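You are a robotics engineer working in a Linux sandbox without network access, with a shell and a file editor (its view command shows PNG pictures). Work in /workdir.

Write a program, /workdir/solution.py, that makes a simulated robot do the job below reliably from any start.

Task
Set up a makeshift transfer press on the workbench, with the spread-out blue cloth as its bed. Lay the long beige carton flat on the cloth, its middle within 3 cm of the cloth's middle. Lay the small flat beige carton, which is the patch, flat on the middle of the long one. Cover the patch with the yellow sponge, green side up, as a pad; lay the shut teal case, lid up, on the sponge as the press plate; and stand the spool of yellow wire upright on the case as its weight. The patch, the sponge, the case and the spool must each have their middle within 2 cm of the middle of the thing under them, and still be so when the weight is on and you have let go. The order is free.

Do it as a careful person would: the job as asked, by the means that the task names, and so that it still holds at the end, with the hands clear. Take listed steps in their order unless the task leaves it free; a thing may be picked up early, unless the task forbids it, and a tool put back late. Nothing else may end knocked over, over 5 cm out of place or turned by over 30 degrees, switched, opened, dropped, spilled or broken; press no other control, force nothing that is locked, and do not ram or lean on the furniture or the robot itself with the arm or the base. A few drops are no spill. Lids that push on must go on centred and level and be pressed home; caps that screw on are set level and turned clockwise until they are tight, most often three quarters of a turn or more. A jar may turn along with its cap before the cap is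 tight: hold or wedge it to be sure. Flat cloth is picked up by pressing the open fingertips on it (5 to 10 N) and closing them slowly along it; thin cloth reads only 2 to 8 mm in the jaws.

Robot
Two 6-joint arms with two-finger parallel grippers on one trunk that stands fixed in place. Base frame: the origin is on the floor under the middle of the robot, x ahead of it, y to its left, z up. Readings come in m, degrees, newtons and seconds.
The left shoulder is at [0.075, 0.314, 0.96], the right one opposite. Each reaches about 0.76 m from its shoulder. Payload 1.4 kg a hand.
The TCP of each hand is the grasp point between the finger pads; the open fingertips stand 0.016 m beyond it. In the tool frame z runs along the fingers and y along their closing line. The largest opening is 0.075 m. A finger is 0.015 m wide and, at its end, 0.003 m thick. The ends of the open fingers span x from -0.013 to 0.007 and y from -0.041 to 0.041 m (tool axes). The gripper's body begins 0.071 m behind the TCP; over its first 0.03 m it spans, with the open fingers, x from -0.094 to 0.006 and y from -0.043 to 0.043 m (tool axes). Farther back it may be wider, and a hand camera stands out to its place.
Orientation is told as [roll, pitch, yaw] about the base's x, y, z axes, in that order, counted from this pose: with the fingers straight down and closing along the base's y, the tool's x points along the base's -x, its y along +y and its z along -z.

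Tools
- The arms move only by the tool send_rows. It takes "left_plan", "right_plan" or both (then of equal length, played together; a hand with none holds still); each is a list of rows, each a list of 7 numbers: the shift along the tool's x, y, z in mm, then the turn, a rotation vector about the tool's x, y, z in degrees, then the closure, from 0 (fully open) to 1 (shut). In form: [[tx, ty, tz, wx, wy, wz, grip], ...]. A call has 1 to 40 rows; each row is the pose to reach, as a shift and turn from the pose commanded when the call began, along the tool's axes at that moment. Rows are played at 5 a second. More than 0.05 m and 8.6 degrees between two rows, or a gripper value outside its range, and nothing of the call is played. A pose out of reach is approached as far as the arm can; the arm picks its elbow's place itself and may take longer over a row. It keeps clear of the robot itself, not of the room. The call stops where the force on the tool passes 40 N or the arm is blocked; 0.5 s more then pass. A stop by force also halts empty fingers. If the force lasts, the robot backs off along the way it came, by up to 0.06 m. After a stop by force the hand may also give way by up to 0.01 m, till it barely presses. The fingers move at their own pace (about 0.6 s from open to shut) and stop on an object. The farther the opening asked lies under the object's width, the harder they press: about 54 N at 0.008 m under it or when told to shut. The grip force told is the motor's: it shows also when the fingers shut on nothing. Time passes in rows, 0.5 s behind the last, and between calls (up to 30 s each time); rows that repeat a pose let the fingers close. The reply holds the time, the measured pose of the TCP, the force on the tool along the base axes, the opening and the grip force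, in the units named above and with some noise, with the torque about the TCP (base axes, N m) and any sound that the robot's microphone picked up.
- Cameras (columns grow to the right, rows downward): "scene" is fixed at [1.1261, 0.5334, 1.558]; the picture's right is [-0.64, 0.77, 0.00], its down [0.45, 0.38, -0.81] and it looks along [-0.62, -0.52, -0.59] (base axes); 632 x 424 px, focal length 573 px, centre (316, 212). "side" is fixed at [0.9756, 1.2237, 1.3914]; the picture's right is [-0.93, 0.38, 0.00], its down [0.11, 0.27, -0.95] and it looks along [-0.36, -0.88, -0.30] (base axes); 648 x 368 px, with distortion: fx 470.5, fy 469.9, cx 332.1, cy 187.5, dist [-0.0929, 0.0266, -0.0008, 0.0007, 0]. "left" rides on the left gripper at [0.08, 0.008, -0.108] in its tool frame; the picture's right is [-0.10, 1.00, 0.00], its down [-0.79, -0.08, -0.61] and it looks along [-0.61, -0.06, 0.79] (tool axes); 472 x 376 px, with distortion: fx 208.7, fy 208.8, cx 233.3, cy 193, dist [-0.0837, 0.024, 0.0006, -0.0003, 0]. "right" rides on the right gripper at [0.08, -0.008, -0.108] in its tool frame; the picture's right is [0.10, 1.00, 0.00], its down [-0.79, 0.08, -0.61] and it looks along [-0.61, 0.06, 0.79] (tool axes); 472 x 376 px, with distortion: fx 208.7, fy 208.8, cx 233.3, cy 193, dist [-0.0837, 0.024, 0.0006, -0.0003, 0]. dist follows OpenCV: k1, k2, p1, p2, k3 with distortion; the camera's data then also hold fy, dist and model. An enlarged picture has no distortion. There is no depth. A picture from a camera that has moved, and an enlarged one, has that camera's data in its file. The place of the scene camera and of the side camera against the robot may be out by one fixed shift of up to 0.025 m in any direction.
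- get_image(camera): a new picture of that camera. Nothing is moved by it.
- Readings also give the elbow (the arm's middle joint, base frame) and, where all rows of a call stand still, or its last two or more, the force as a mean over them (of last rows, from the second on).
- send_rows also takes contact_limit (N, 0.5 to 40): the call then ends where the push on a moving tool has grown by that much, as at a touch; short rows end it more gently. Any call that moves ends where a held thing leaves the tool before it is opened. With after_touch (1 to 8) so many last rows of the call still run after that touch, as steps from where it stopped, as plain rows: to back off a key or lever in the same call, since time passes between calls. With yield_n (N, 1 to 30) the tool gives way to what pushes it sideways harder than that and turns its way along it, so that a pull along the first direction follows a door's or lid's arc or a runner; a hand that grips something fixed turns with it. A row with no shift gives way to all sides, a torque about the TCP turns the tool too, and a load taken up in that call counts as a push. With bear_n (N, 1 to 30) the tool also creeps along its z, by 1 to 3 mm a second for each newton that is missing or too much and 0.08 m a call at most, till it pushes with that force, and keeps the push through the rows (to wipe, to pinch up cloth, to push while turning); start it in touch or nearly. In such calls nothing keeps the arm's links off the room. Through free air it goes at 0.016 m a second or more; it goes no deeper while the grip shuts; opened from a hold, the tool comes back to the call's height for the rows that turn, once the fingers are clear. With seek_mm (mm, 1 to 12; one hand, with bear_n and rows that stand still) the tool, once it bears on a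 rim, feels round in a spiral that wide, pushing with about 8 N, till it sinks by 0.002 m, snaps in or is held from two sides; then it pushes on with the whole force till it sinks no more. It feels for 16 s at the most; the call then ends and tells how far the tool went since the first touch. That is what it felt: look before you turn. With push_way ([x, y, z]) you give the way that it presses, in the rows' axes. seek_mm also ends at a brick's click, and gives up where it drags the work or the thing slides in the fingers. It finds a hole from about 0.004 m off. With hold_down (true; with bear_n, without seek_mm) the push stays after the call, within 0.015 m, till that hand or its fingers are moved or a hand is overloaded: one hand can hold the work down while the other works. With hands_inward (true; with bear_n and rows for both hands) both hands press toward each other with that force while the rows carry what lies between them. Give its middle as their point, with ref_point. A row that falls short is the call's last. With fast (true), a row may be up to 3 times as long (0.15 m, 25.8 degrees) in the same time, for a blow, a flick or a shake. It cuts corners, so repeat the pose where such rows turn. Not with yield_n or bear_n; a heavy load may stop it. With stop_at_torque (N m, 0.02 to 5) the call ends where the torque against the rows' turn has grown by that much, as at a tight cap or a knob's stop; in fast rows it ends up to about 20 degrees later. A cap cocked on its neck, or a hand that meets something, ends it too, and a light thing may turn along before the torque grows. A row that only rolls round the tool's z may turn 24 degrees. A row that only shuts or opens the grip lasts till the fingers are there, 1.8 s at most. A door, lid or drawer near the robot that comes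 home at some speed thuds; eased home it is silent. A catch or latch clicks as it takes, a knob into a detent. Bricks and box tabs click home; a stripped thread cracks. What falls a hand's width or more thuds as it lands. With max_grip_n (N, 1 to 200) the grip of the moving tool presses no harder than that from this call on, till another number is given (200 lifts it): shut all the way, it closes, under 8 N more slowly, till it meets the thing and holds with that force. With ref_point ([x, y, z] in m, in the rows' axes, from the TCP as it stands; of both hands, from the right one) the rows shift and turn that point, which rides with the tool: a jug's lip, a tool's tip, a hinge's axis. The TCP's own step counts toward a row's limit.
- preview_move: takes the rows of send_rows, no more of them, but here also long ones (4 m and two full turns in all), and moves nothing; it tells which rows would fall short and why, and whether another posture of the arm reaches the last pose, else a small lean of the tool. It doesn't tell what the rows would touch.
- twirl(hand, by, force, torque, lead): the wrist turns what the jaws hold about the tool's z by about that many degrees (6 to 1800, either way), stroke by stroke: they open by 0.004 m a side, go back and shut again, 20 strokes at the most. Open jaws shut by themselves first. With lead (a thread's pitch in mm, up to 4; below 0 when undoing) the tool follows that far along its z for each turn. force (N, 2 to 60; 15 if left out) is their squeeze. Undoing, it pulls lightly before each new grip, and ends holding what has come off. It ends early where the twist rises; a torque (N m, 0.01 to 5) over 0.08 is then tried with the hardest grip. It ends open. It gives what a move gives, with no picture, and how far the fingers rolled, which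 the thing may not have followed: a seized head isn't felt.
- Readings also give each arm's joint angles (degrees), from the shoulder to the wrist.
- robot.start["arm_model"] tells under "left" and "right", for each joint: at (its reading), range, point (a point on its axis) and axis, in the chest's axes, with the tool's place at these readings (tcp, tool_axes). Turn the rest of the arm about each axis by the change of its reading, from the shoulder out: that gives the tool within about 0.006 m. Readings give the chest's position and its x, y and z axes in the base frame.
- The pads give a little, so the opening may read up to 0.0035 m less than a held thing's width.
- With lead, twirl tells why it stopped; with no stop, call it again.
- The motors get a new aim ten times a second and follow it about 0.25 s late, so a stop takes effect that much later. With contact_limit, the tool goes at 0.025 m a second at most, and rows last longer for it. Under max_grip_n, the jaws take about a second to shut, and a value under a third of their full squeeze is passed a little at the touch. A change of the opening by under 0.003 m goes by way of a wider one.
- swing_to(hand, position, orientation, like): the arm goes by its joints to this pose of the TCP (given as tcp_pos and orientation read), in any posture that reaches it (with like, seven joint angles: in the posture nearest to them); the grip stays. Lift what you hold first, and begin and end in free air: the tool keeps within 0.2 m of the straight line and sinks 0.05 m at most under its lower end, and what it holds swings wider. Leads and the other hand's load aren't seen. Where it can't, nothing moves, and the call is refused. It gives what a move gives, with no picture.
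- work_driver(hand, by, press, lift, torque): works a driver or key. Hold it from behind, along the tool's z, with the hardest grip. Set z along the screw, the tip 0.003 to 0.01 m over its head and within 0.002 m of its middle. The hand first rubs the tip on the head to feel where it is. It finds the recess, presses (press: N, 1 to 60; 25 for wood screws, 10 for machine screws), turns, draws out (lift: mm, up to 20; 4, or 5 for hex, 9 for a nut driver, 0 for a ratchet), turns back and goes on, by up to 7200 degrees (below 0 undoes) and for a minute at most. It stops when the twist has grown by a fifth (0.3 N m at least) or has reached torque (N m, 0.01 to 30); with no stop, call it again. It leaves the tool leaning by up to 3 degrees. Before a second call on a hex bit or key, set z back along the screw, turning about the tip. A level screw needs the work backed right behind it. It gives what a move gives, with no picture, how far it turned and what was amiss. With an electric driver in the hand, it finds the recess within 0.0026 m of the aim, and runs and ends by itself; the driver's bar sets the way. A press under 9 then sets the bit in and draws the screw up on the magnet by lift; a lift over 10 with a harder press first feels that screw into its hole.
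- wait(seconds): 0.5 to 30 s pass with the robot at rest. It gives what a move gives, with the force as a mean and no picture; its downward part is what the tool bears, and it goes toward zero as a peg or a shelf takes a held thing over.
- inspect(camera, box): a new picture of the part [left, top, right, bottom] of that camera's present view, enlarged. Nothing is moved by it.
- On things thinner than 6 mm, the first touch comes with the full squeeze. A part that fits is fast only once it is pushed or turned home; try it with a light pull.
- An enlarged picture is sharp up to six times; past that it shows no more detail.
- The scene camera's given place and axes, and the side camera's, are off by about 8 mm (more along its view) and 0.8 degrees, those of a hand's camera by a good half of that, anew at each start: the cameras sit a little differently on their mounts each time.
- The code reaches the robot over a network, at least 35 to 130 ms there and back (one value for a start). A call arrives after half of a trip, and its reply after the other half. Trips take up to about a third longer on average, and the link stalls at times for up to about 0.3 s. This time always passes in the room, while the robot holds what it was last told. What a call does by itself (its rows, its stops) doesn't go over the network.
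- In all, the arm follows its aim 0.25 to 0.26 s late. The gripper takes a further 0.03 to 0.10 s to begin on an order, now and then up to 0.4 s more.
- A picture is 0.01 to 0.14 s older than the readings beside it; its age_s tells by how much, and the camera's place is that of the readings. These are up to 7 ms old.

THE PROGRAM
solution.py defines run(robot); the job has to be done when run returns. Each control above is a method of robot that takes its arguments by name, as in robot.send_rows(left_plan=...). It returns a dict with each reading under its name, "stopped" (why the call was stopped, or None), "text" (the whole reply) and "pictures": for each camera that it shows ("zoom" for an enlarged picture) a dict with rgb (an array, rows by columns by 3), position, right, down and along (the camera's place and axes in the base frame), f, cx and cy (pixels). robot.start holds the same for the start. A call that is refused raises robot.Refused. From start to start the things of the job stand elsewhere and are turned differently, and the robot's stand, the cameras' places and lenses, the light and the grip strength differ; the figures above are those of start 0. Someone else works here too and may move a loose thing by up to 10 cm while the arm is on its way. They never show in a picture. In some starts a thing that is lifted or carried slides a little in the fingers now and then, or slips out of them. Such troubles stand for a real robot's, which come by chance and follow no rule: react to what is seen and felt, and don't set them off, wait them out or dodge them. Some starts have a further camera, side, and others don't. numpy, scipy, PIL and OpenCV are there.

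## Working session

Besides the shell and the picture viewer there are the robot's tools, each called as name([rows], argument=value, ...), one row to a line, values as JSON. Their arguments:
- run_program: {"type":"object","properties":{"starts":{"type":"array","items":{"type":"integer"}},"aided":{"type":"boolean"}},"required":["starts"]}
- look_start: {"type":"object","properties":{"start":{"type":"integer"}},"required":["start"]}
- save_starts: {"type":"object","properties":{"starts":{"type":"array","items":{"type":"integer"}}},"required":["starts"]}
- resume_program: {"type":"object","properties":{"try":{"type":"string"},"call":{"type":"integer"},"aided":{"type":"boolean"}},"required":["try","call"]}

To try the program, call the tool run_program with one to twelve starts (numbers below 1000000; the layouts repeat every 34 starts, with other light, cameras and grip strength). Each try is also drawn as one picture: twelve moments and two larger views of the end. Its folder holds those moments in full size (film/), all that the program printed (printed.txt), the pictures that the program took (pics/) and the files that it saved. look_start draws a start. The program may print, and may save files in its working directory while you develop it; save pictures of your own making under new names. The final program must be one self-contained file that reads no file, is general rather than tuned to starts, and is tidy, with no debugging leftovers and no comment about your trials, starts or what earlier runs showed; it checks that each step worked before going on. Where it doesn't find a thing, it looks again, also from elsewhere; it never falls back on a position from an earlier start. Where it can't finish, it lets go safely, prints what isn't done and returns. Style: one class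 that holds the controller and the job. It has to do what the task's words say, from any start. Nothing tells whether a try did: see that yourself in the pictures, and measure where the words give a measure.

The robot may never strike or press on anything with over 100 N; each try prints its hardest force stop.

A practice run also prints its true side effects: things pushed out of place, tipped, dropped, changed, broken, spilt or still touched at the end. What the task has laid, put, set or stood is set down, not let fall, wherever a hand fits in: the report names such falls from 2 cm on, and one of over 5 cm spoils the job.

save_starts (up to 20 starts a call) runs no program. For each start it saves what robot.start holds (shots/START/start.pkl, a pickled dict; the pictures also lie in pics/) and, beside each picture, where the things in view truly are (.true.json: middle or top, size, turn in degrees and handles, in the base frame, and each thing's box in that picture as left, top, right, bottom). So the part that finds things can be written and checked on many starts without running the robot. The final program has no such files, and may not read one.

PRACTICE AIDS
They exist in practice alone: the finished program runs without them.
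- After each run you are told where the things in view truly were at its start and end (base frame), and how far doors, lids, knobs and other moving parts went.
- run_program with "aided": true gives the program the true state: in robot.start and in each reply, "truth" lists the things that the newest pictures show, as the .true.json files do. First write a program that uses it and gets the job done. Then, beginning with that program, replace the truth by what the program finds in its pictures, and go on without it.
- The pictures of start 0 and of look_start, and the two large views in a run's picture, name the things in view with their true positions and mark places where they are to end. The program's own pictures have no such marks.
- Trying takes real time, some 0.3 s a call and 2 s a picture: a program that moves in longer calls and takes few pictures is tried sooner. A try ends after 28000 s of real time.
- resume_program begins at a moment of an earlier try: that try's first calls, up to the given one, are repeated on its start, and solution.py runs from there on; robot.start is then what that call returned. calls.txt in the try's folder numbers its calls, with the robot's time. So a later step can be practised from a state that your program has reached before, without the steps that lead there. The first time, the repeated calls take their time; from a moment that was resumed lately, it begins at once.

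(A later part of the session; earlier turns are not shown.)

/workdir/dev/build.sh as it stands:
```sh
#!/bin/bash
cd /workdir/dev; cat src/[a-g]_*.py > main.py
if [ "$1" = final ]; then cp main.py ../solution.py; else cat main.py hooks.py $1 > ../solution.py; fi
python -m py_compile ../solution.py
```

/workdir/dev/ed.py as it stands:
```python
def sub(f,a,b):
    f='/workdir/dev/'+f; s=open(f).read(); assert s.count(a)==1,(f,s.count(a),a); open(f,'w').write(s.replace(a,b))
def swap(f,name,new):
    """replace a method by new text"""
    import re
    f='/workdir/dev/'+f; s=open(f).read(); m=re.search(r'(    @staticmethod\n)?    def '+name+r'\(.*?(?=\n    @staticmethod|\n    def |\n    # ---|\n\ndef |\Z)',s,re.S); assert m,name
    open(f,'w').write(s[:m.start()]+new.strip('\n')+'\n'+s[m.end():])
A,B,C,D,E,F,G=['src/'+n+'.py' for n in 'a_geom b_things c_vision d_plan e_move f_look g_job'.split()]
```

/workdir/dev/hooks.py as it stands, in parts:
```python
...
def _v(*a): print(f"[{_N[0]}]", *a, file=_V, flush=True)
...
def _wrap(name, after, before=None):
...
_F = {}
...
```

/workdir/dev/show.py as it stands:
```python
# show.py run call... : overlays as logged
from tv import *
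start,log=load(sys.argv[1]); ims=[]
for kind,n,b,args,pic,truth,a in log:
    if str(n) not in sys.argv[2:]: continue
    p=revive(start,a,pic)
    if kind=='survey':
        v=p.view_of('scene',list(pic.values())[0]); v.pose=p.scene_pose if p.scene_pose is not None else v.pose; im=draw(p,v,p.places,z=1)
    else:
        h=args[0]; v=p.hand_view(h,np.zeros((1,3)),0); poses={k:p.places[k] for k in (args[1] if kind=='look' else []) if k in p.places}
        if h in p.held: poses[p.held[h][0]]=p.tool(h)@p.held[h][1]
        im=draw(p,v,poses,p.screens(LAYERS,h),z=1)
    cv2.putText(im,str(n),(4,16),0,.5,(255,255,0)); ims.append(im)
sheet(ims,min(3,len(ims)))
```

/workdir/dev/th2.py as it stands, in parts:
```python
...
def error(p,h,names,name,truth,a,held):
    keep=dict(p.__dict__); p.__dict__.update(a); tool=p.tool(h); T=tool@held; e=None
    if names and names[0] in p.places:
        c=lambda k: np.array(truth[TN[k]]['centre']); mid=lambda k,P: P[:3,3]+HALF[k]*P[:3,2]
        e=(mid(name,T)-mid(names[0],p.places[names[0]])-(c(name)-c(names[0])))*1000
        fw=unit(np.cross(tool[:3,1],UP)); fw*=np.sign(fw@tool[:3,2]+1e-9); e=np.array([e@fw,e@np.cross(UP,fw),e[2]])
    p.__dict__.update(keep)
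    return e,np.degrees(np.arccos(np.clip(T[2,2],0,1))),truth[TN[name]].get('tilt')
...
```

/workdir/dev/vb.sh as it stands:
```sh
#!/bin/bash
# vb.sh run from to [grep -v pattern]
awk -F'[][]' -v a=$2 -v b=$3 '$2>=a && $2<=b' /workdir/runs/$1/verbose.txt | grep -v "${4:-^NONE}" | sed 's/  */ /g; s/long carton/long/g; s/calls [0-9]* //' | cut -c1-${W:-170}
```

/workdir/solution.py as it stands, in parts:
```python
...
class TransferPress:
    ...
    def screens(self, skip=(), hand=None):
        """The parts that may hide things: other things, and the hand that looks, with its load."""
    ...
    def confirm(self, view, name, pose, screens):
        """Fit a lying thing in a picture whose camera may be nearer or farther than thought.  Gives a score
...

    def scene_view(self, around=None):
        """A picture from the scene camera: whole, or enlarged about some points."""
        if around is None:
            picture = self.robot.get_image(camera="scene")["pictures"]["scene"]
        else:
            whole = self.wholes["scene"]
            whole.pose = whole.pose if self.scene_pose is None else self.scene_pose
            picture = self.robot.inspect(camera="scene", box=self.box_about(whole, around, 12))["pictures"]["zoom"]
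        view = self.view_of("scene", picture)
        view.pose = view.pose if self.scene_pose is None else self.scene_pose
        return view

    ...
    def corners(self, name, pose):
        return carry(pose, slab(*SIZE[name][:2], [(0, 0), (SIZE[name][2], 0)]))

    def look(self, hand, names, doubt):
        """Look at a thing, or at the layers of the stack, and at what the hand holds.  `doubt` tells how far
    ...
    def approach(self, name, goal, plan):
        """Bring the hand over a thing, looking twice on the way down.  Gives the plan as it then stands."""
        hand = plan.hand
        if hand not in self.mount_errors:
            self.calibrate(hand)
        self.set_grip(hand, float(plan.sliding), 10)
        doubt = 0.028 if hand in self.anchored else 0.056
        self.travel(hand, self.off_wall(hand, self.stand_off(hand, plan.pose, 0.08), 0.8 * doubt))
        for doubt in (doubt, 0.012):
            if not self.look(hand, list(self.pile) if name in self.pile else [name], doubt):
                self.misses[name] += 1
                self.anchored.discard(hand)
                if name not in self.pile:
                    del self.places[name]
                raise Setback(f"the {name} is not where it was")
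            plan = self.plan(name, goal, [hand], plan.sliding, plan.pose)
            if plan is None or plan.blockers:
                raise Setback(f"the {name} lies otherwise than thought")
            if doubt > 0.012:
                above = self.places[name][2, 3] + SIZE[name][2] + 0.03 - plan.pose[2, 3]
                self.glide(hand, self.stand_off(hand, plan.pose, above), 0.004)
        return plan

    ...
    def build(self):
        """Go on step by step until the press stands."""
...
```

```bash
cd /workdir/dev; cp -r src src_old6; n=$(grep -m1 '!! send_rows' ../runs/046_start300/verbose.txt | sed 's/\].*//; s/\[//'); echo $n; W=200 ./vb.sh 046_start300 $((n-14)) $((n+6)) 'sponge \[\|spool \[' | tail -26
```

```text
18
[4] glide right [ 306.5 -299.9 1020. ] y180 t30.0 miss [-0.4 -0.2 0.6] slack 58 F [0.4, 0.2, -1.1] gap 0.0749
[5] travel left [ 310. 301.5 1080. ] y-180 t28.0 miss [-0.9 1.1 2.2] slack 29 F [2.9, 0.5, 1.6] gap 0.0752
[6] travel right [ 310. -300. 1080.] y180 t28.0 miss [ 0.6 -0.6 -3.1] slack 29 F [-1.6, 0.1, -4.4] gap 0.0749
[7] survey [536.2 -57.7] [0.524, -0.069, 0.903] []
[7] case [509.6 168.3 900. ] y-1 t0.0 TRUE [497. 155. 908.] y180 t0
[7] long [719.3 167.5 900. ] y-1 t0.0 TRUE [705. 157. 908.] y180 t0
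[7] patch [584.2 174.3 900. ] y65 t0.0 TRUE [571. 162. 906.] y65 t0
[7] == move ['long'] clock 10.2 real 12
[7] == pick ['long'] clock 10.2 real 12
[7] grip left (0.0,) 0.0752 0.1
[8] travel left [ 427.8 23.7 1000. ] y143 t24.0 miss [-0.6 -0.2 -1.5] slack 43 F [-4.4, 5.1, -3.3] gap 0.0752
[11] travel left [ 371.8 65.8 1000. ] y143 t24.0 miss [-0. -0.6 -1.3] slack 58 F [4.9, -2.9, 2.2] gap 0.0752
[13] calib left [ 5.1 -0.2 -0.6] {'scene': array([ 0.1, -0.2, 4.8]), 'left': array([ 0.2, -0.2, 5.1]), 'right': array([ 0.2, -0.3, 5.2])}
[13] grip left (0.0, 10) 0.0752 0.1
[14] travel left [637.2 168.9 999.6] y179 t42.0 miss [-0.6 1.6 -0.8] slack 5 F [-11.3, 2.3, -4.9] gap 0.0752
[17] look left True err [-33.3 -12.3 -16. ] [-0.5 4.4 0.5] {'long': 0.9}
[17] long [719.3 167.5 900. ] y-0 t0.0 TRUE [747. 184. 908.] y178 t0
[18] !! send_rows stopped in row 9 (left hand): the force on the tool passed its limit at 40 N (the readings are from after the stop); the commanded pose is now the measured one ['clock: 32.6', "left 
[19] glide RAISED Setback('the left arm was stopped')
[19] pick RAISED Setback('the left arm was stopped')
[19] move RAISED Setback('the left arm was stopped')
[19] grip left (0.0,) 0.0752 0.0
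[20] glide left [619. 172.3 991.7] y179 t40.3 miss [0.1 1. 5.4] slack 2 F [-3.7, 1.3, -2.9] gap 0.0752
[21] travel left [ 310. 301.5 1080. ] y-180 t28.0 miss [1.2 0. 7.1] slack 35 F [3.4, -1.2, 4.1] gap 0.0752
```

```bash
cd /workdir/dev; grep -m1 '!! send_rows' ../runs/046_start300/verbose.txt | cut -c200-700; W=200 ./vb.sh 046_start300 22 40 'sponge \[\|spool \[\|grip' | head -14; python show.py 046_start300 17; python - <<'E'
import cv2,glob,numpy as np
a=cv2.imread('/workdir/dev/v.png'); fs=sorted(glob.glob('/workdir/runs/046_start300/pics/*png')); print([f.split('/')[-1] for f in fs[:16]])
b=[cv2.imread(f) for f in fs if f.split('/')[-1][:3] in ('018','022') and 'left' in f or '018_scene' in f or '022_scene' in f]
ims=[a]+b; h=max(i.shape[0] for i in ims); cv2.imwrite('/workdir/dev/v.png',np.hstack([np.pad(i,((0,h-i.shape[0]),(0,0),(0,0))) for i in ims]))
E
```

```text
eft joints allow a turn about the tool's z of: [130.0, -110.0]", 'stops so far: 1, the hardest at 40 N', 'stopped in row 9 (left hand): the force on the tool passed its limit at 40 N (the readings are from after the stop); the commanded pose is now the measured one']
[25] survey [536.5 -57.7] [0.524, -0.069, 0.903] []
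[25] case [509.4 168.6 900. ] y-1 t0.0 TRUE [497. 155. 908.] y180 t0
[25] long [762.1 193.8 900. ] y177 t0.0 TRUE [747. 184. 908.] y178 t0
[25] patch [584.4 174.3 900. ] y65 t0.0 TRUE [571. 162. 906.] y65 t0
[25] == move ['long'] clock 40.3 real 50
[25] == pick ['long'] clock 40.3 real 50
[26] travel left [ 675.1 204.7 1001.4] y167 t52.0 miss [ 1.3 -0.5 -2.7] slack 4 F [-12.8, 1.2, -4.0] gap 0.0752
[30] look left True err [ 5.2 16.3 -21.4] [-0.2 5. 0.1] {'long': 0.85}
[30] long [762.1 193.8 900. ] y178 t0.0 TRUE [747. 184. 908.] y178 t0
[31] glide left [697. 198.5 946. ] y168 t46.0 miss [0.3 0.4 0.1] slack 14 F [8.8, -0.5, 1.6] gap 0.0752
[33] look left True err [ 11. 16.6 -17.7] [-0.3 5.1 0.2] {'long': 0.84}
[33] long [762.1 193.8 900. ] y178 t0.0 TRUE [747. 184. 908.] y178 t0
[36] glide left [716.4 195.5 919.1] y173 t46.0 miss [-1.5 0.4 -0.5] slack 11 F [2.2, 0.0, 0.6] gap 0.0752
[38] glide left [711.1 196.1 951.7] y173 t45.4 miss [-0.9 0.6 -1.2] slack 2 F [-12.2, 2.0, -3.2] gap 0.0506
['000_left.png', '000_right.png', '000_scene.png', '000_side.png', '008_scene.png', '012_zoom.png', '015_zoom.png', '020_zoom.png', '027_scene.png', '028_zoom.png', '029_zoom.png', '030_zoom.png', '036_zoom.png', '040_zoom.png', '050_zoom.png', '054_zoom.png']
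```

View /workdir/dev/v.png

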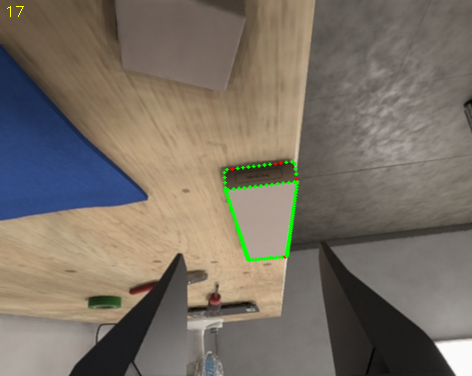

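```bash
cd /workdir/dev; cat > p7.py <<'E'
from ed import *
sub(G,'''            if not self.look(hand, list(self.pile) if name in self.pile else [name], doubt):
                self.misses[name] += 1
''','''            error = self.errors[hand]
            seen = self.look(hand, list(self.pile) if name in self.pile else [name], doubt)
            if seen and not self.misses[name] and np.linalg.norm((self.errors[hand][0] - error[0])[:2]) > 0.015:
                seen = self.still_there(name)  # either the hand is that far off, or the thing has been moved
            if not seen:
                self.errors[hand] = error
                self.misses[name] += 1
''')
sub(F,'''    def scene_view(self, around=None):''','''    def still_there(self, name):
        """Whether the scene camera sees a thing at its place."""
        place = self.places[name]
        score, pose = self.confirm(self.scene_view(self.corners(name, place)), name, place, self.screens([name]))
        return score > 0.25 and np.linalg.norm((pose - place)[:2, 3]) < 0.012

    def scene_view(self, around=None):''')
E
python p7.py; cat >> hooks.py <<'E'
_wrap('still_there', lambda p, r, b, n: _v('still_there', n, r, _F.get(n)))
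E
./build.sh
```

```text
(no output)
```

run_program(starts=[300,312,313,314,315,316,317,318,319,320,321,322], aided=true)

```text
start 300: the program ran to its end; ended at 324 s after 198 calls; force stops 0; side effects: none; picture: runs/047_start300/film.png
truly, at the start (base frame, m): test leads carton middle [0.705, 0.157, 0.908], turned 90.0 degrees; microfibre cloth middle [0.524, -0.069, 0.903], its own corners [[0.704, -0.224, 0.903], [0.677, 0.099, 0.904], [0.355, 0.079, 0.903], [0.381, -0.243, 0.905]], 100% lying open; bits carton middle [0.571, 0.162, 0.906], turned -25.0 degrees; sponge middle [0.572, -0.295, 0.916]; teal bit case middle [0.497, 0.155, 0.908], turned 90.0 degrees; small yellow wire spool middle [0.788, -0.322, 0.92], turned -158.0 degrees; bit case lid middle [0.497, 0.155, 0.921], turned 90.0 degrees
truly, at the end (base frame, m): test leads carton middle [0.531, -0.061, 0.913], turned 53.0 degrees; microfibre cloth middle [0.524, -0.069, 0.903], its own corners [[0.704, -0.224, 0.903], [0.677, 0.099, 0.904], [0.355, 0.079, 0.903], [0.381, -0.243, 0.905]], 100% lying open; bits carton middle [0.532, -0.061, 0.927], turned -36.0 degrees; sponge middle [0.536, -0.058, 0.948]; teal bit case middle [0.534, -0.058, 0.972], turned 54.0 degrees; small yellow wire spool middle [0.534, -0.057, 1.01], turned -129.0 degrees; bit case lid middle [0.535, -0.058, 0.985], turned 54.0 degrees
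truly, parts that move: right steel bench drawer slides from 0 (shut) to 415 (open) mm: 0 at the start, 0 to 0 on the way, 0 at the end
Looking again: the patch is not where it was
The press is set up.

start 312: the program ran to its end; ended at 260 s after 167 calls; force stops 0; side effects: none; picture: runs/047_start312/film.png
truly, at the start (base frame, m): test leads carton middle [0.708, 0.165, 0.908], turned 90.0 degrees; microfibre cloth middle [0.474, -0.069, 0.903], its own corners [[0.654, -0.224, 0.903], [0.627, 0.099, 0.904], [0.305, 0.079, 0.903], [0.331, -0.243, 0.905]], 100% lying open; bits carton middle [0.692, 0.084, 0.906], turned 98.0 degrees; sponge middle [0.568, -0.377, 0.916]; teal bit case middle [0.49, 0.155, 0.908], turned 90.0 degrees; small yellow wire spool middle [0.706, -0.321, 0.92], turned -97.0 degrees; bit case lid middle [0.49, 0.155, 0.921], turned 90.0 degrees
truly, at the end (base frame, m): test leads carton middle [0.479, -0.063, 0.913], turned 48.0 degrees; microfibre cloth middle [0.474, -0.069, 0.903], its own corners [[0.654, -0.224, 0.903], [0.627, 0.099, 0.904], [0.305, 0.079, 0.903], [0.331, -0.243, 0.905]], 100% lying open; bits carton middle [0.479, -0.064, 0.927], turned 49.0 degrees; sponge middle [0.479, -0.062, 0.948]; teal bit case middle [0.479, -0.065, 0.972], turned 49.0 degrees; small yellow wire spool middle [0.482, -0.062, 1.01], turned -71.0 degrees; bit case lid middle [0.479, -0.065, 0.985], turned 49.0 degrees
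truly, parts that move: right steel bench drawer slides from 0 (shut) to 415 (open) mm: 0 at the start, 0 to 0 on the way, 0 at the end
The press is set up.

start 313: the program ran to its end; ended at 306 s after 187 calls; force stops 0; side effects: none; picture: runs/047_start313/film.png
truly, at the start (base frame, m): test leads carton middle [0.667, 0.19, 0.908], turned 90.0 degrees; microfibre cloth middle [0.524, -0.069, 0.903], its own corners [[0.704, -0.224, 0.903], [0.677, 0.099, 0.904], [0.355, 0.079, 0.903], [0.381, -0.243, 0.905]], 100% lying open; bits carton middle [0.5, 0.195, 0.906], turned 152.0 degrees; sponge middle [0.576, -0.392, 0.916]; teal bit case middle [0.427, 0.155, 0.908], turned 90.0 degrees; small yellow wire spool middle [0.649, -0.3, 0.92], turned -113.0 degrees; bit case lid middle [0.427, 0.155, 0.921], turned 90.0 degrees
truly, at the end (base frame, m): test leads carton middle [0.528, -0.069, 0.913], turned 54.0 degrees; microfibre cloth middle [0.524, -0.069, 0.903], its own corners [[0.704, -0.224, 0.903], [0.677, 0.099, 0.904], [0.355, 0.079, 0.903], [0.381, -0.243, 0.905]], 100% lying open; bits carton middle [0.528, -0.069, 0.927], turned 145.0 degrees; sponge middle [0.531, -0.066, 0.948]; teal bit case middle [0.529, -0.067, 0.972], turned 55.0 degrees; small yellow wire spool middle [0.533, -0.063, 1.01], turned -86.0 degrees; bit case lid middle [0.529, -0.067, 0.985], turned 55.0 degrees
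truly, parts that move: right steel bench drawer slides from 0 (shut) to 415 (open) mm: 0 at the start, 0 to 0 on the way, 0 at the end
The press is set up.

start 314: the program ran to its end; ended at 280 s after 176 calls; force stops 0; side effects: none; picture: runs/047_start314/film.png
truly, at the start (base frame, m): test leads carton middle [0.671, 0.162, 0.908], turned 90.0 degrees; microfibre cloth middle [0.474, -0.069, 0.903], its own corners [[0.654, -0.224, 0.903], [0.627, 0.099, 0.904], [0.305, 0.079, 0.903], [0.331, -0.243, 0.905]], 100% lying open; bits carton middle [0.511, 0.136, 0.906], turned -115.0 degrees; sponge middle [0.445, -0.386, 0.916]; teal bit case middle [0.419, 0.155, 0.908], turned 90.0 degrees; small yellow wire spool middle [0.575, -0.285, 0.92], turned -149.0 degrees; bit case lid middle [0.419, 0.155, 0.921], turned 90.0 degrees
truly, at the end (base frame, m): test leads carton middle [0.477, -0.078, 0.913], turned 48.0 degrees; microfibre cloth middle [0.474, -0.069, 0.903], its own corners [[0.654, -0.224, 0.903], [0.628, 0.097, 0.904], [0.305, 0.079, 0.903], [0.331, -0.243, 0.905]], 100% lying open; bits carton middle [0.476, -0.079, 0.927], turned -133.0 degrees; sponge middle [0.475, -0.075, 0.948]; teal bit case middle [0.472, -0.076, 0.972], turned 47.0 degrees; small yellow wire spool middle [0.475, -0.074, 1.01], turned -124.0 degrees; bit case lid middle [0.472, -0.076, 0.985], turned 47.0 degrees
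truly, parts that move: right steel bench drawer slides from 0 (shut) to 415 (open) mm: 0 at the start, 0 to 0 on the way, 0 at the end
Looking again: the sponge is not where it was
The press is set up.

start 315: the program ran to its end; ended at 340 s after 205 calls; force stops 0; side effects: none; picture: runs/047_start315/film.png
truly, at the start (base frame, m): test leads carton middle [0.758, -0.146, 0.908], turned 90.0 degrees; microfibre cloth middle [0.474, -0.369, 0.903], its own corners [[0.654, -0.524, 0.903], [0.627, -0.201, 0.904], [0.305, -0.221, 0.903], [0.331, -0.543, 0.905]], 100% lying open; bits carton middle [0.543, -0.17, 0.906], turned -28.0 degrees; sponge middle [0.503, -0.675, 0.916]; teal bit case middle [0.447, -0.145, 0.908], turned 90.0 degrees; small yellow wire spool middle [0.662, -0.707, 0.92], turned 59.0 degrees; bit case lid middle [0.447, -0.145, 0.921], turned 90.0 degrees
truly, at the end (base frame, m): test leads carton middle [0.468, -0.371, 0.913], turned 83.0 degrees; microfibre cloth middle [0.474, -0.369, 0.903], its own corners [[0.654, -0.524, 0.903], [0.627, -0.201, 0.904], [0.305, -0.221, 0.903], [0.331, -0.543, 0.905]], 100% lying open; bits carton middle [0.47, -0.373, 0.927], turned -13.0 degrees; sponge middle [0.475, -0.371, 0.948]; teal bit case middle [0.471, -0.373, 0.972], turned 82.0 degrees; small yellow wire spool middle [0.471, -0.374, 1.01], turned 88.0 degrees; bit case lid middle [0.471, -0.373, 0.985], turned 82.0 degrees
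truly, parts that move: right steel bench drawer slides from 0 (shut) to 415 (open) mm: 0 at the start, 0 to 0 on the way, 0 at the end
Looking again: the patch slipped out of the fingers
The press is set up.

start 316: the program ran to its end; ended at 461 s after 268 calls; force stops 1, the hardest at 40 N; side effects: none; picture: runs/047_start316/film.png
truly, at the start (base frame, m): test leads carton middle [0.825, 0.184, 0.908], turned 90.0 degrees; microfibre cloth middle [0.574, -0.069, 0.903], its own corners [[0.754, -0.224, 0.903], [0.727, 0.099, 0.904], [0.405, 0.079, 0.903], [0.431, -0.243, 0.905]], 100% lying open; bits carton middle [0.683, 0.195, 0.906], turned 78.0 degrees; sponge middle [0.515, -0.321, 0.916]; teal bit case middle [0.576, 0.155, 0.908], turned 90.0 degrees; small yellow wire spool middle [0.82, -0.225, 0.92], turned -174.0 degrees; bit case lid middle [0.576, 0.155, 0.921], turned 90.0 degrees
truly, at the end (base frame, m): test leads carton middle [0.575, -0.069, 0.913], turned 57.0 degrees; microfibre cloth middle [0.575, -0.07, 0.903], its own corners [[0.753, -0.225, 0.903], [0.728, 0.098, 0.904], [0.405, 0.079, 0.903], [0.431, -0.243, 0.905]], 100% lying open; bits carton middle [0.575, -0.068, 0.927], turned 28.0 degrees; sponge middle [0.577, -0.064, 0.948]; teal bit case middle [0.578, -0.069, 0.972], turned 56.0 degrees; small yellow wire spool middle [0.574, -0.064, 1.01], turned -145.0 degrees; bit case lid middle [0.578, -0.069, 0.985], turned 56.0 degrees
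truly, parts that move: right steel bench drawer slides from 0 (shut) to 415 (open) mm: 0 at the start, 0 to 0 on the way, 0 at the end
Looking again: the long carton lies otherwise than thought
Looking again: the left arm was stopped
The press is set up.

start 317: the program ran to its end; ended at 249 s after 155 calls; force stops 0; side effects: none; picture: runs/047_start317/film.png
truly, at the start (base frame, m): test leads carton middle [0.668, 0.135, 0.908], turned 90.0 degrees; microfibre cloth middle [0.474, -0.069, 0.903], its own corners [[0.654, -0.224, 0.903], [0.627, 0.099, 0.904], [0.305, 0.079, 0.903], [0.331, -0.243, 0.905]], 100% lying open; bits carton middle [0.536, 0.132, 0.906], turned 45.0 degrees; sponge middle [0.414, -0.314, 0.916]; teal bit case middle [0.453, 0.155, 0.908], turned 90.0 degrees; small yellow wire spool middle [0.75, -0.354, 0.92], turned -23.0 degrees; bit case lid middle [0.453, 0.155, 0.921], turned 90.0 degrees
truly, at the end (base frame, m): test leads carton middle [0.478, -0.065, 0.913], turned 48.0 degrees; microfibre cloth middle [0.474, -0.069, 0.903], its own corners [[0.654, -0.224, 0.903], [0.627, 0.099, 0.904], [0.305, 0.079, 0.903], [0.331, -0.243, 0.905]], 100% lying open; bits carton middle [0.478, -0.065, 0.927], turned 48.0 degrees; sponge middle [0.477, -0.063, 0.948]; teal bit case middle [0.477, -0.067, 0.972], turned 49.0 degrees; small yellow wire spool middle [0.476, -0.064, 1.01], turned 4.0 degrees; bit case lid middle [0.477, -0.067, 0.985], turned 49.0 degrees
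truly, parts that move: right steel bench drawer slides from 0 (shut) to 415 (open) mm: 0 at the start, 0 to 0 on the way, 0 at the end
The press is set up.

start 318: the program ran to its end; ended at 253 s after 155 calls; force stops 0; side effects: none; picture: runs/047_start318/film.png
truly, at the start (base frame, m): test leads carton middle [0.671, 0.139, 0.908], turned 90.0 degrees; microfibre cloth middle [0.474, -0.069, 0.903], its own corners [[0.654, -0.224, 0.903], [0.627, 0.099, 0.904], [0.305, 0.079, 0.903], [0.331, -0.243, 0.905]], 100% lying open; bits carton middle [0.532, 0.129, 0.906], turned 163.0 degrees; sponge middle [0.381, -0.353, 0.916]; teal bit case middle [0.438, 0.155, 0.908], turned 90.0 degrees; small yellow wire spool middle [0.69, -0.316, 0.92], turned -95.0 degrees; bit case lid middle [0.438, 0.155, 0.921], turned 90.0 degrees; right steel bench drawer middle [0.721, 0.016, 0.778], slid to 0.0 (shut 0.0, open 0.415)
truly, at the end (base frame, m): test leads carton middle [0.472, -0.073, 0.913], turned 50.0 degrees; microfibre cloth middle [0.474, -0.069, 0.903], its own corners [[0.654, -0.224, 0.903], [0.628, 0.099, 0.904], [0.305, 0.079, 0.903], [0.331, -0.243, 0.905]], 100% lying open; bits carton middle [0.471, -0.074, 0.927], turned 138.0 degrees; sponge middle [0.472, -0.072, 0.949]; teal bit case middle [0.471, -0.077, 0.972], turned 49.0 degrees; small yellow wire spool middle [0.474, -0.072, 1.01], turned -66.0 degrees; bit case lid middle [0.472, -0.077, 0.985], turned 49.0 degrees
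truly, parts that move: right steel bench drawer slides from 0 (shut) to 415 (open) mm: 0 at the start, 0 to 0 on the way, 0 at the end
The press is set up.

start 319: the program ran to its end; ended at 271 s after 171 calls; force stops 0; side effects: none; picture: runs/047_start319/film.png
truly, at the start (base frame, m): test leads carton middle [0.694, 0.196, 0.908], turned 90.0 degrees; microfibre cloth middle [0.574, -0.069, 0.903], its own corners [[0.754, -0.224, 0.903], [0.727, 0.099, 0.904], [0.405, 0.079, 0.903], [0.431, -0.243, 0.905]], 100% lying open; bits carton middle [0.572, 0.138, 0.906], turned 141.0 degrees; sponge middle [0.51, -0.316, 0.916]; teal bit case middle [0.484, 0.155, 0.908], turned 90.0 degrees; small yellow wire spool middle [0.708, -0.325, 0.92], turned -30.0 degrees; bit case lid middle [0.484, 0.155, 0.921], turned 90.0 degrees
truly, at the end (base frame, m): test leads carton middle [0.574, -0.071, 0.913], turned 60.0 degrees; microfibre cloth middle [0.574, -0.069, 0.903], its own corners [[0.754, -0.224, 0.903], [0.727, 0.099, 0.904], [0.405, 0.079, 0.903], [0.431, -0.243, 0.905]], 100% lying open; bits carton middle [0.577, -0.073, 0.927], turned 145.0 degrees; sponge middle [0.578, -0.07, 0.948]; teal bit case middle [0.578, -0.073, 0.972], turned 56.0 degrees; small yellow wire spool middle [0.577, -0.071, 1.01], turned -7.0 degrees; bit case lid middle [0.578, -0.073, 0.985], turned 56.0 degrees
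truly, parts that move: right steel bench drawer slides from 0 (shut) to 415 (open) mm: 0 at the start, 0 to 0 on the way, 0 at the end
The press is set up.

start 320: the program ran to its end; ended at 265 s after 172 calls; force stops 0; side effects: none; picture: runs/047_start320/film.png
truly, at the start (base frame, m): test leads carton middle [0.769, 0.167, 0.908], turned 90.0 degrees; microfibre cloth middle [0.474, -0.069, 0.903], its own corners [[0.654, -0.224, 0.903], [0.627, 0.099, 0.904], [0.305, 0.079, 0.903], [0.331, -0.243, 0.905]], 100% lying open; bits carton middle [0.519, 0.129, 0.906], turned -43.0 degrees; sponge middle [0.381, -0.292, 0.916]; teal bit case middle [0.414, 0.155, 0.908], turned 90.0 degrees; small yellow wire spool middle [0.679, -0.322, 0.92], turned 134.0 degrees; bit case lid middle [0.414, 0.155, 0.921], turned 90.0 degrees
truly, at the end (base frame, m): test leads carton middle [0.478, -0.075, 0.913], turned 51.0 degrees; microfibre cloth middle [0.474, -0.069, 0.903], its own corners [[0.654, -0.224, 0.903], [0.627, 0.099, 0.904], [0.305, 0.079, 0.903], [0.331, -0.243, 0.905]], 100% lying open; bits carton middle [0.481, -0.074, 0.927], turned -60.0 degrees; sponge middle [0.483, -0.073, 0.948]; teal bit case middle [0.482, -0.075, 0.972], turned 51.0 degrees; small yellow wire spool middle [0.484, -0.072, 1.01], turned 163.0 degrees; bit case lid middle [0.482, -0.075, 0.985], turned 51.0 degrees
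truly, parts that move: right steel bench drawer slides from 0 (shut) to 415 (open) mm: 0 at the start, 0 to 0 on the way, 0 at the end
The press is set up.

start 321: the program ran to its end; ended at 329 s after 188 calls; force stops 0; side effects: none; picture: runs/047_start321/film.png
truly, at the start (base frame, m): test leads carton middle [0.806, 0.189, 0.908], turned 90.0 degrees; microfibre cloth middle [0.524, -0.069, 0.903], its own corners [[0.704, -0.224, 0.903], [0.677, 0.099, 0.904], [0.355, 0.079, 0.903], [0.381, -0.243, 0.905]], 100% lying open; bits carton middle [0.57, 0.187, 0.906], turned -77.0 degrees; sponge middle [0.445, -0.384, 0.916]; teal bit case middle [0.497, 0.155, 0.908], turned 90.0 degrees; small yellow wire spool middle [0.647, -0.394, 0.92], turned -23.0 degrees; bit case lid middle [0.497, 0.155, 0.921], turned 90.0 degrees
truly, at the end (base frame, m): test leads carton middle [0.528, -0.067, 0.913], turned 49.0 degrees; microfibre cloth middle [0.524, -0.069, 0.903], its own corners [[0.704, -0.224, 0.903], [0.677, 0.099, 0.904], [0.355, 0.079, 0.903], [0.381, -0.243, 0.905]], 100% lying open; bits carton middle [0.527, -0.067, 0.927], turned -129.0 degrees; sponge middle [0.529, -0.065, 0.948]; teal bit case middle [0.529, -0.068, 0.972], turned 52.0 degrees; small yellow wire spool middle [0.529, -0.065, 1.01], turned 57.0 degrees; bit case lid middle [0.529, -0.068, 0.985], turned 52.0 degrees
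truly, parts that move: right steel bench drawer slides from 0 (shut) to 415 (open) mm: 0 at the start, 0 to 0 on the way, 0 at the end
Looking again: the long carton is not where it was
The press is set up.

start 322: the program ran to its end; ended at 283 s after 177 calls; force stops 0; side effects: none; picture: runs/047_start322/film.png
truly, at the start (base frame, m): test leads carton middle [0.646, 0.146, 0.908], turned 90.0 degrees; microfibre cloth middle [0.474, -0.069, 0.903], its own corners [[0.654, -0.224, 0.903], [0.627, 0.099, 0.904], [0.305, 0.079, 0.903], [0.331, -0.243, 0.905]], 100% lying open; bits carton middle [0.507, 0.185, 0.906], turned 156.0 degrees; sponge middle [0.495, -0.405, 0.916]; teal bit case middle [0.39, 0.155, 0.908], turned 90.0 degrees; small yellow wire spool middle [0.467, -0.283, 0.92], turned 125.0 degrees; bit case lid middle [0.39, 0.155, 0.921], turned 90.0 degrees; right steel bench drawer middle [0.721, 0.016, 0.778], slid to 0.0 (shut 0.0, open 0.415)
truly, at the end (base frame, m): test leads carton middle [0.473, -0.066, 0.913], turned 51.0 degrees; microfibre cloth middle [0.474, -0.069, 0.903], its own corners [[0.654, -0.224, 0.903], [0.627, 0.099, 0.904], [0.305, 0.079, 0.903], [0.331, -0.243, 0.905]], 100% lying open; bits carton middle [0.473, -0.067, 0.927], turned 141.0 degrees; sponge middle [0.474, -0.067, 0.948]; teal bit case middle [0.475, -0.063, 0.972], turned 51.0 degrees; small yellow wire spool middle [0.477, -0.062, 1.01], turned 157.0 degrees; bit case lid middle [0.475, -0.062, 0.985], turned 51.0 degrees
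truly, parts that move: right steel bench drawer slides from 0 (shut) to 415 (open) mm: 0 at the start, 0 to 0 on the way, 0 at the end
The press is set up.
```

```bash
cd /workdir/dev; ls; wc -l src/*.py; cat vb.sh; cat build.sh
```

```text
a.txt
b.txt
base.py
build.sh
col.py
col2.py
e1.py
e2.py
e3.py
e4.py
e5.py
e6.py
ed.py
fr.py
held
hooks.py
j6.py
jumps.py
kp.py
lay.py
m0.png
m10.png
m20.png
m30.png
main.py
mk.sh
mkheld.py
mkpick.py
mont.py
occ.py
offs.py
p1.py
p2.py
p3.py
p4.py
p5.py
p6.py
p7.py
picks
pnp1.py
redo.py
show.py
sl.py
src
src_old1
src_old2
src_old3
src_old4
src_old5
src_old6
summ.py
t1.py
t10.py
t11.py
t12.py
t13.py
t14.py
t15.py
t16.py
t17.py
t18.py
t19.py
t2.py
t20.py
t21.py
t22.py
t23.py
t24.py
t25.py
t26.py
t27.py
t28.py
t3.py
t4.py
t5.py
t6.py
t7.py
t8.py
t9.py
tc.py
th.py
th2.py
th3.py
tint.py
tm.py
top.py
tp.py
tq.py
ts.py
ts2.py
tv.py
tw.py
v.png
v2.png
vb.sh
vis0.py
x1.py
x2.py
x3.py
x4.py
x5.py
x6.py
x7.py
x8.py
x9.py
   93 src/a_geom.py
  116 src/b_things.py
  153 src/c_vision.py
  207 src/d_plan.py
  179 src/e_move.py
  382 src/f_look.py
  243 src/g_job.py
 1373 total
#!/bin/bash
# vb.sh run from to [grep -v pattern]
awk -F'[][]' -v a=$2 -v b=$3 '$2>=a && $2<=b' /workdir/runs/$1/verbose.txt | grep -v "${4:-^NONE}" | sed 's/  */ /g; s/long carton/long/g; s/calls [0-9]* //' | cut -c1-${W:-170}
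#!/bin/bash
cd /workdir/dev; cat src/[a-g]_*.py > main.py
if [ "$1" = final ]; then cp main.py ../solution.py; else cat main.py hooks.py $1 > ../solution.py; fi
python -m py_compile ../solution.py
```

```bash
cd /workdir; ls; ls */047_start316 2>/dev/null | head
```

```text
__pycache__
dev
pics
runs
shots
solution.py
start0
calls.txt
film
film.png
log.pkl
pics
printed.txt
solution.py
verbose.txt
```

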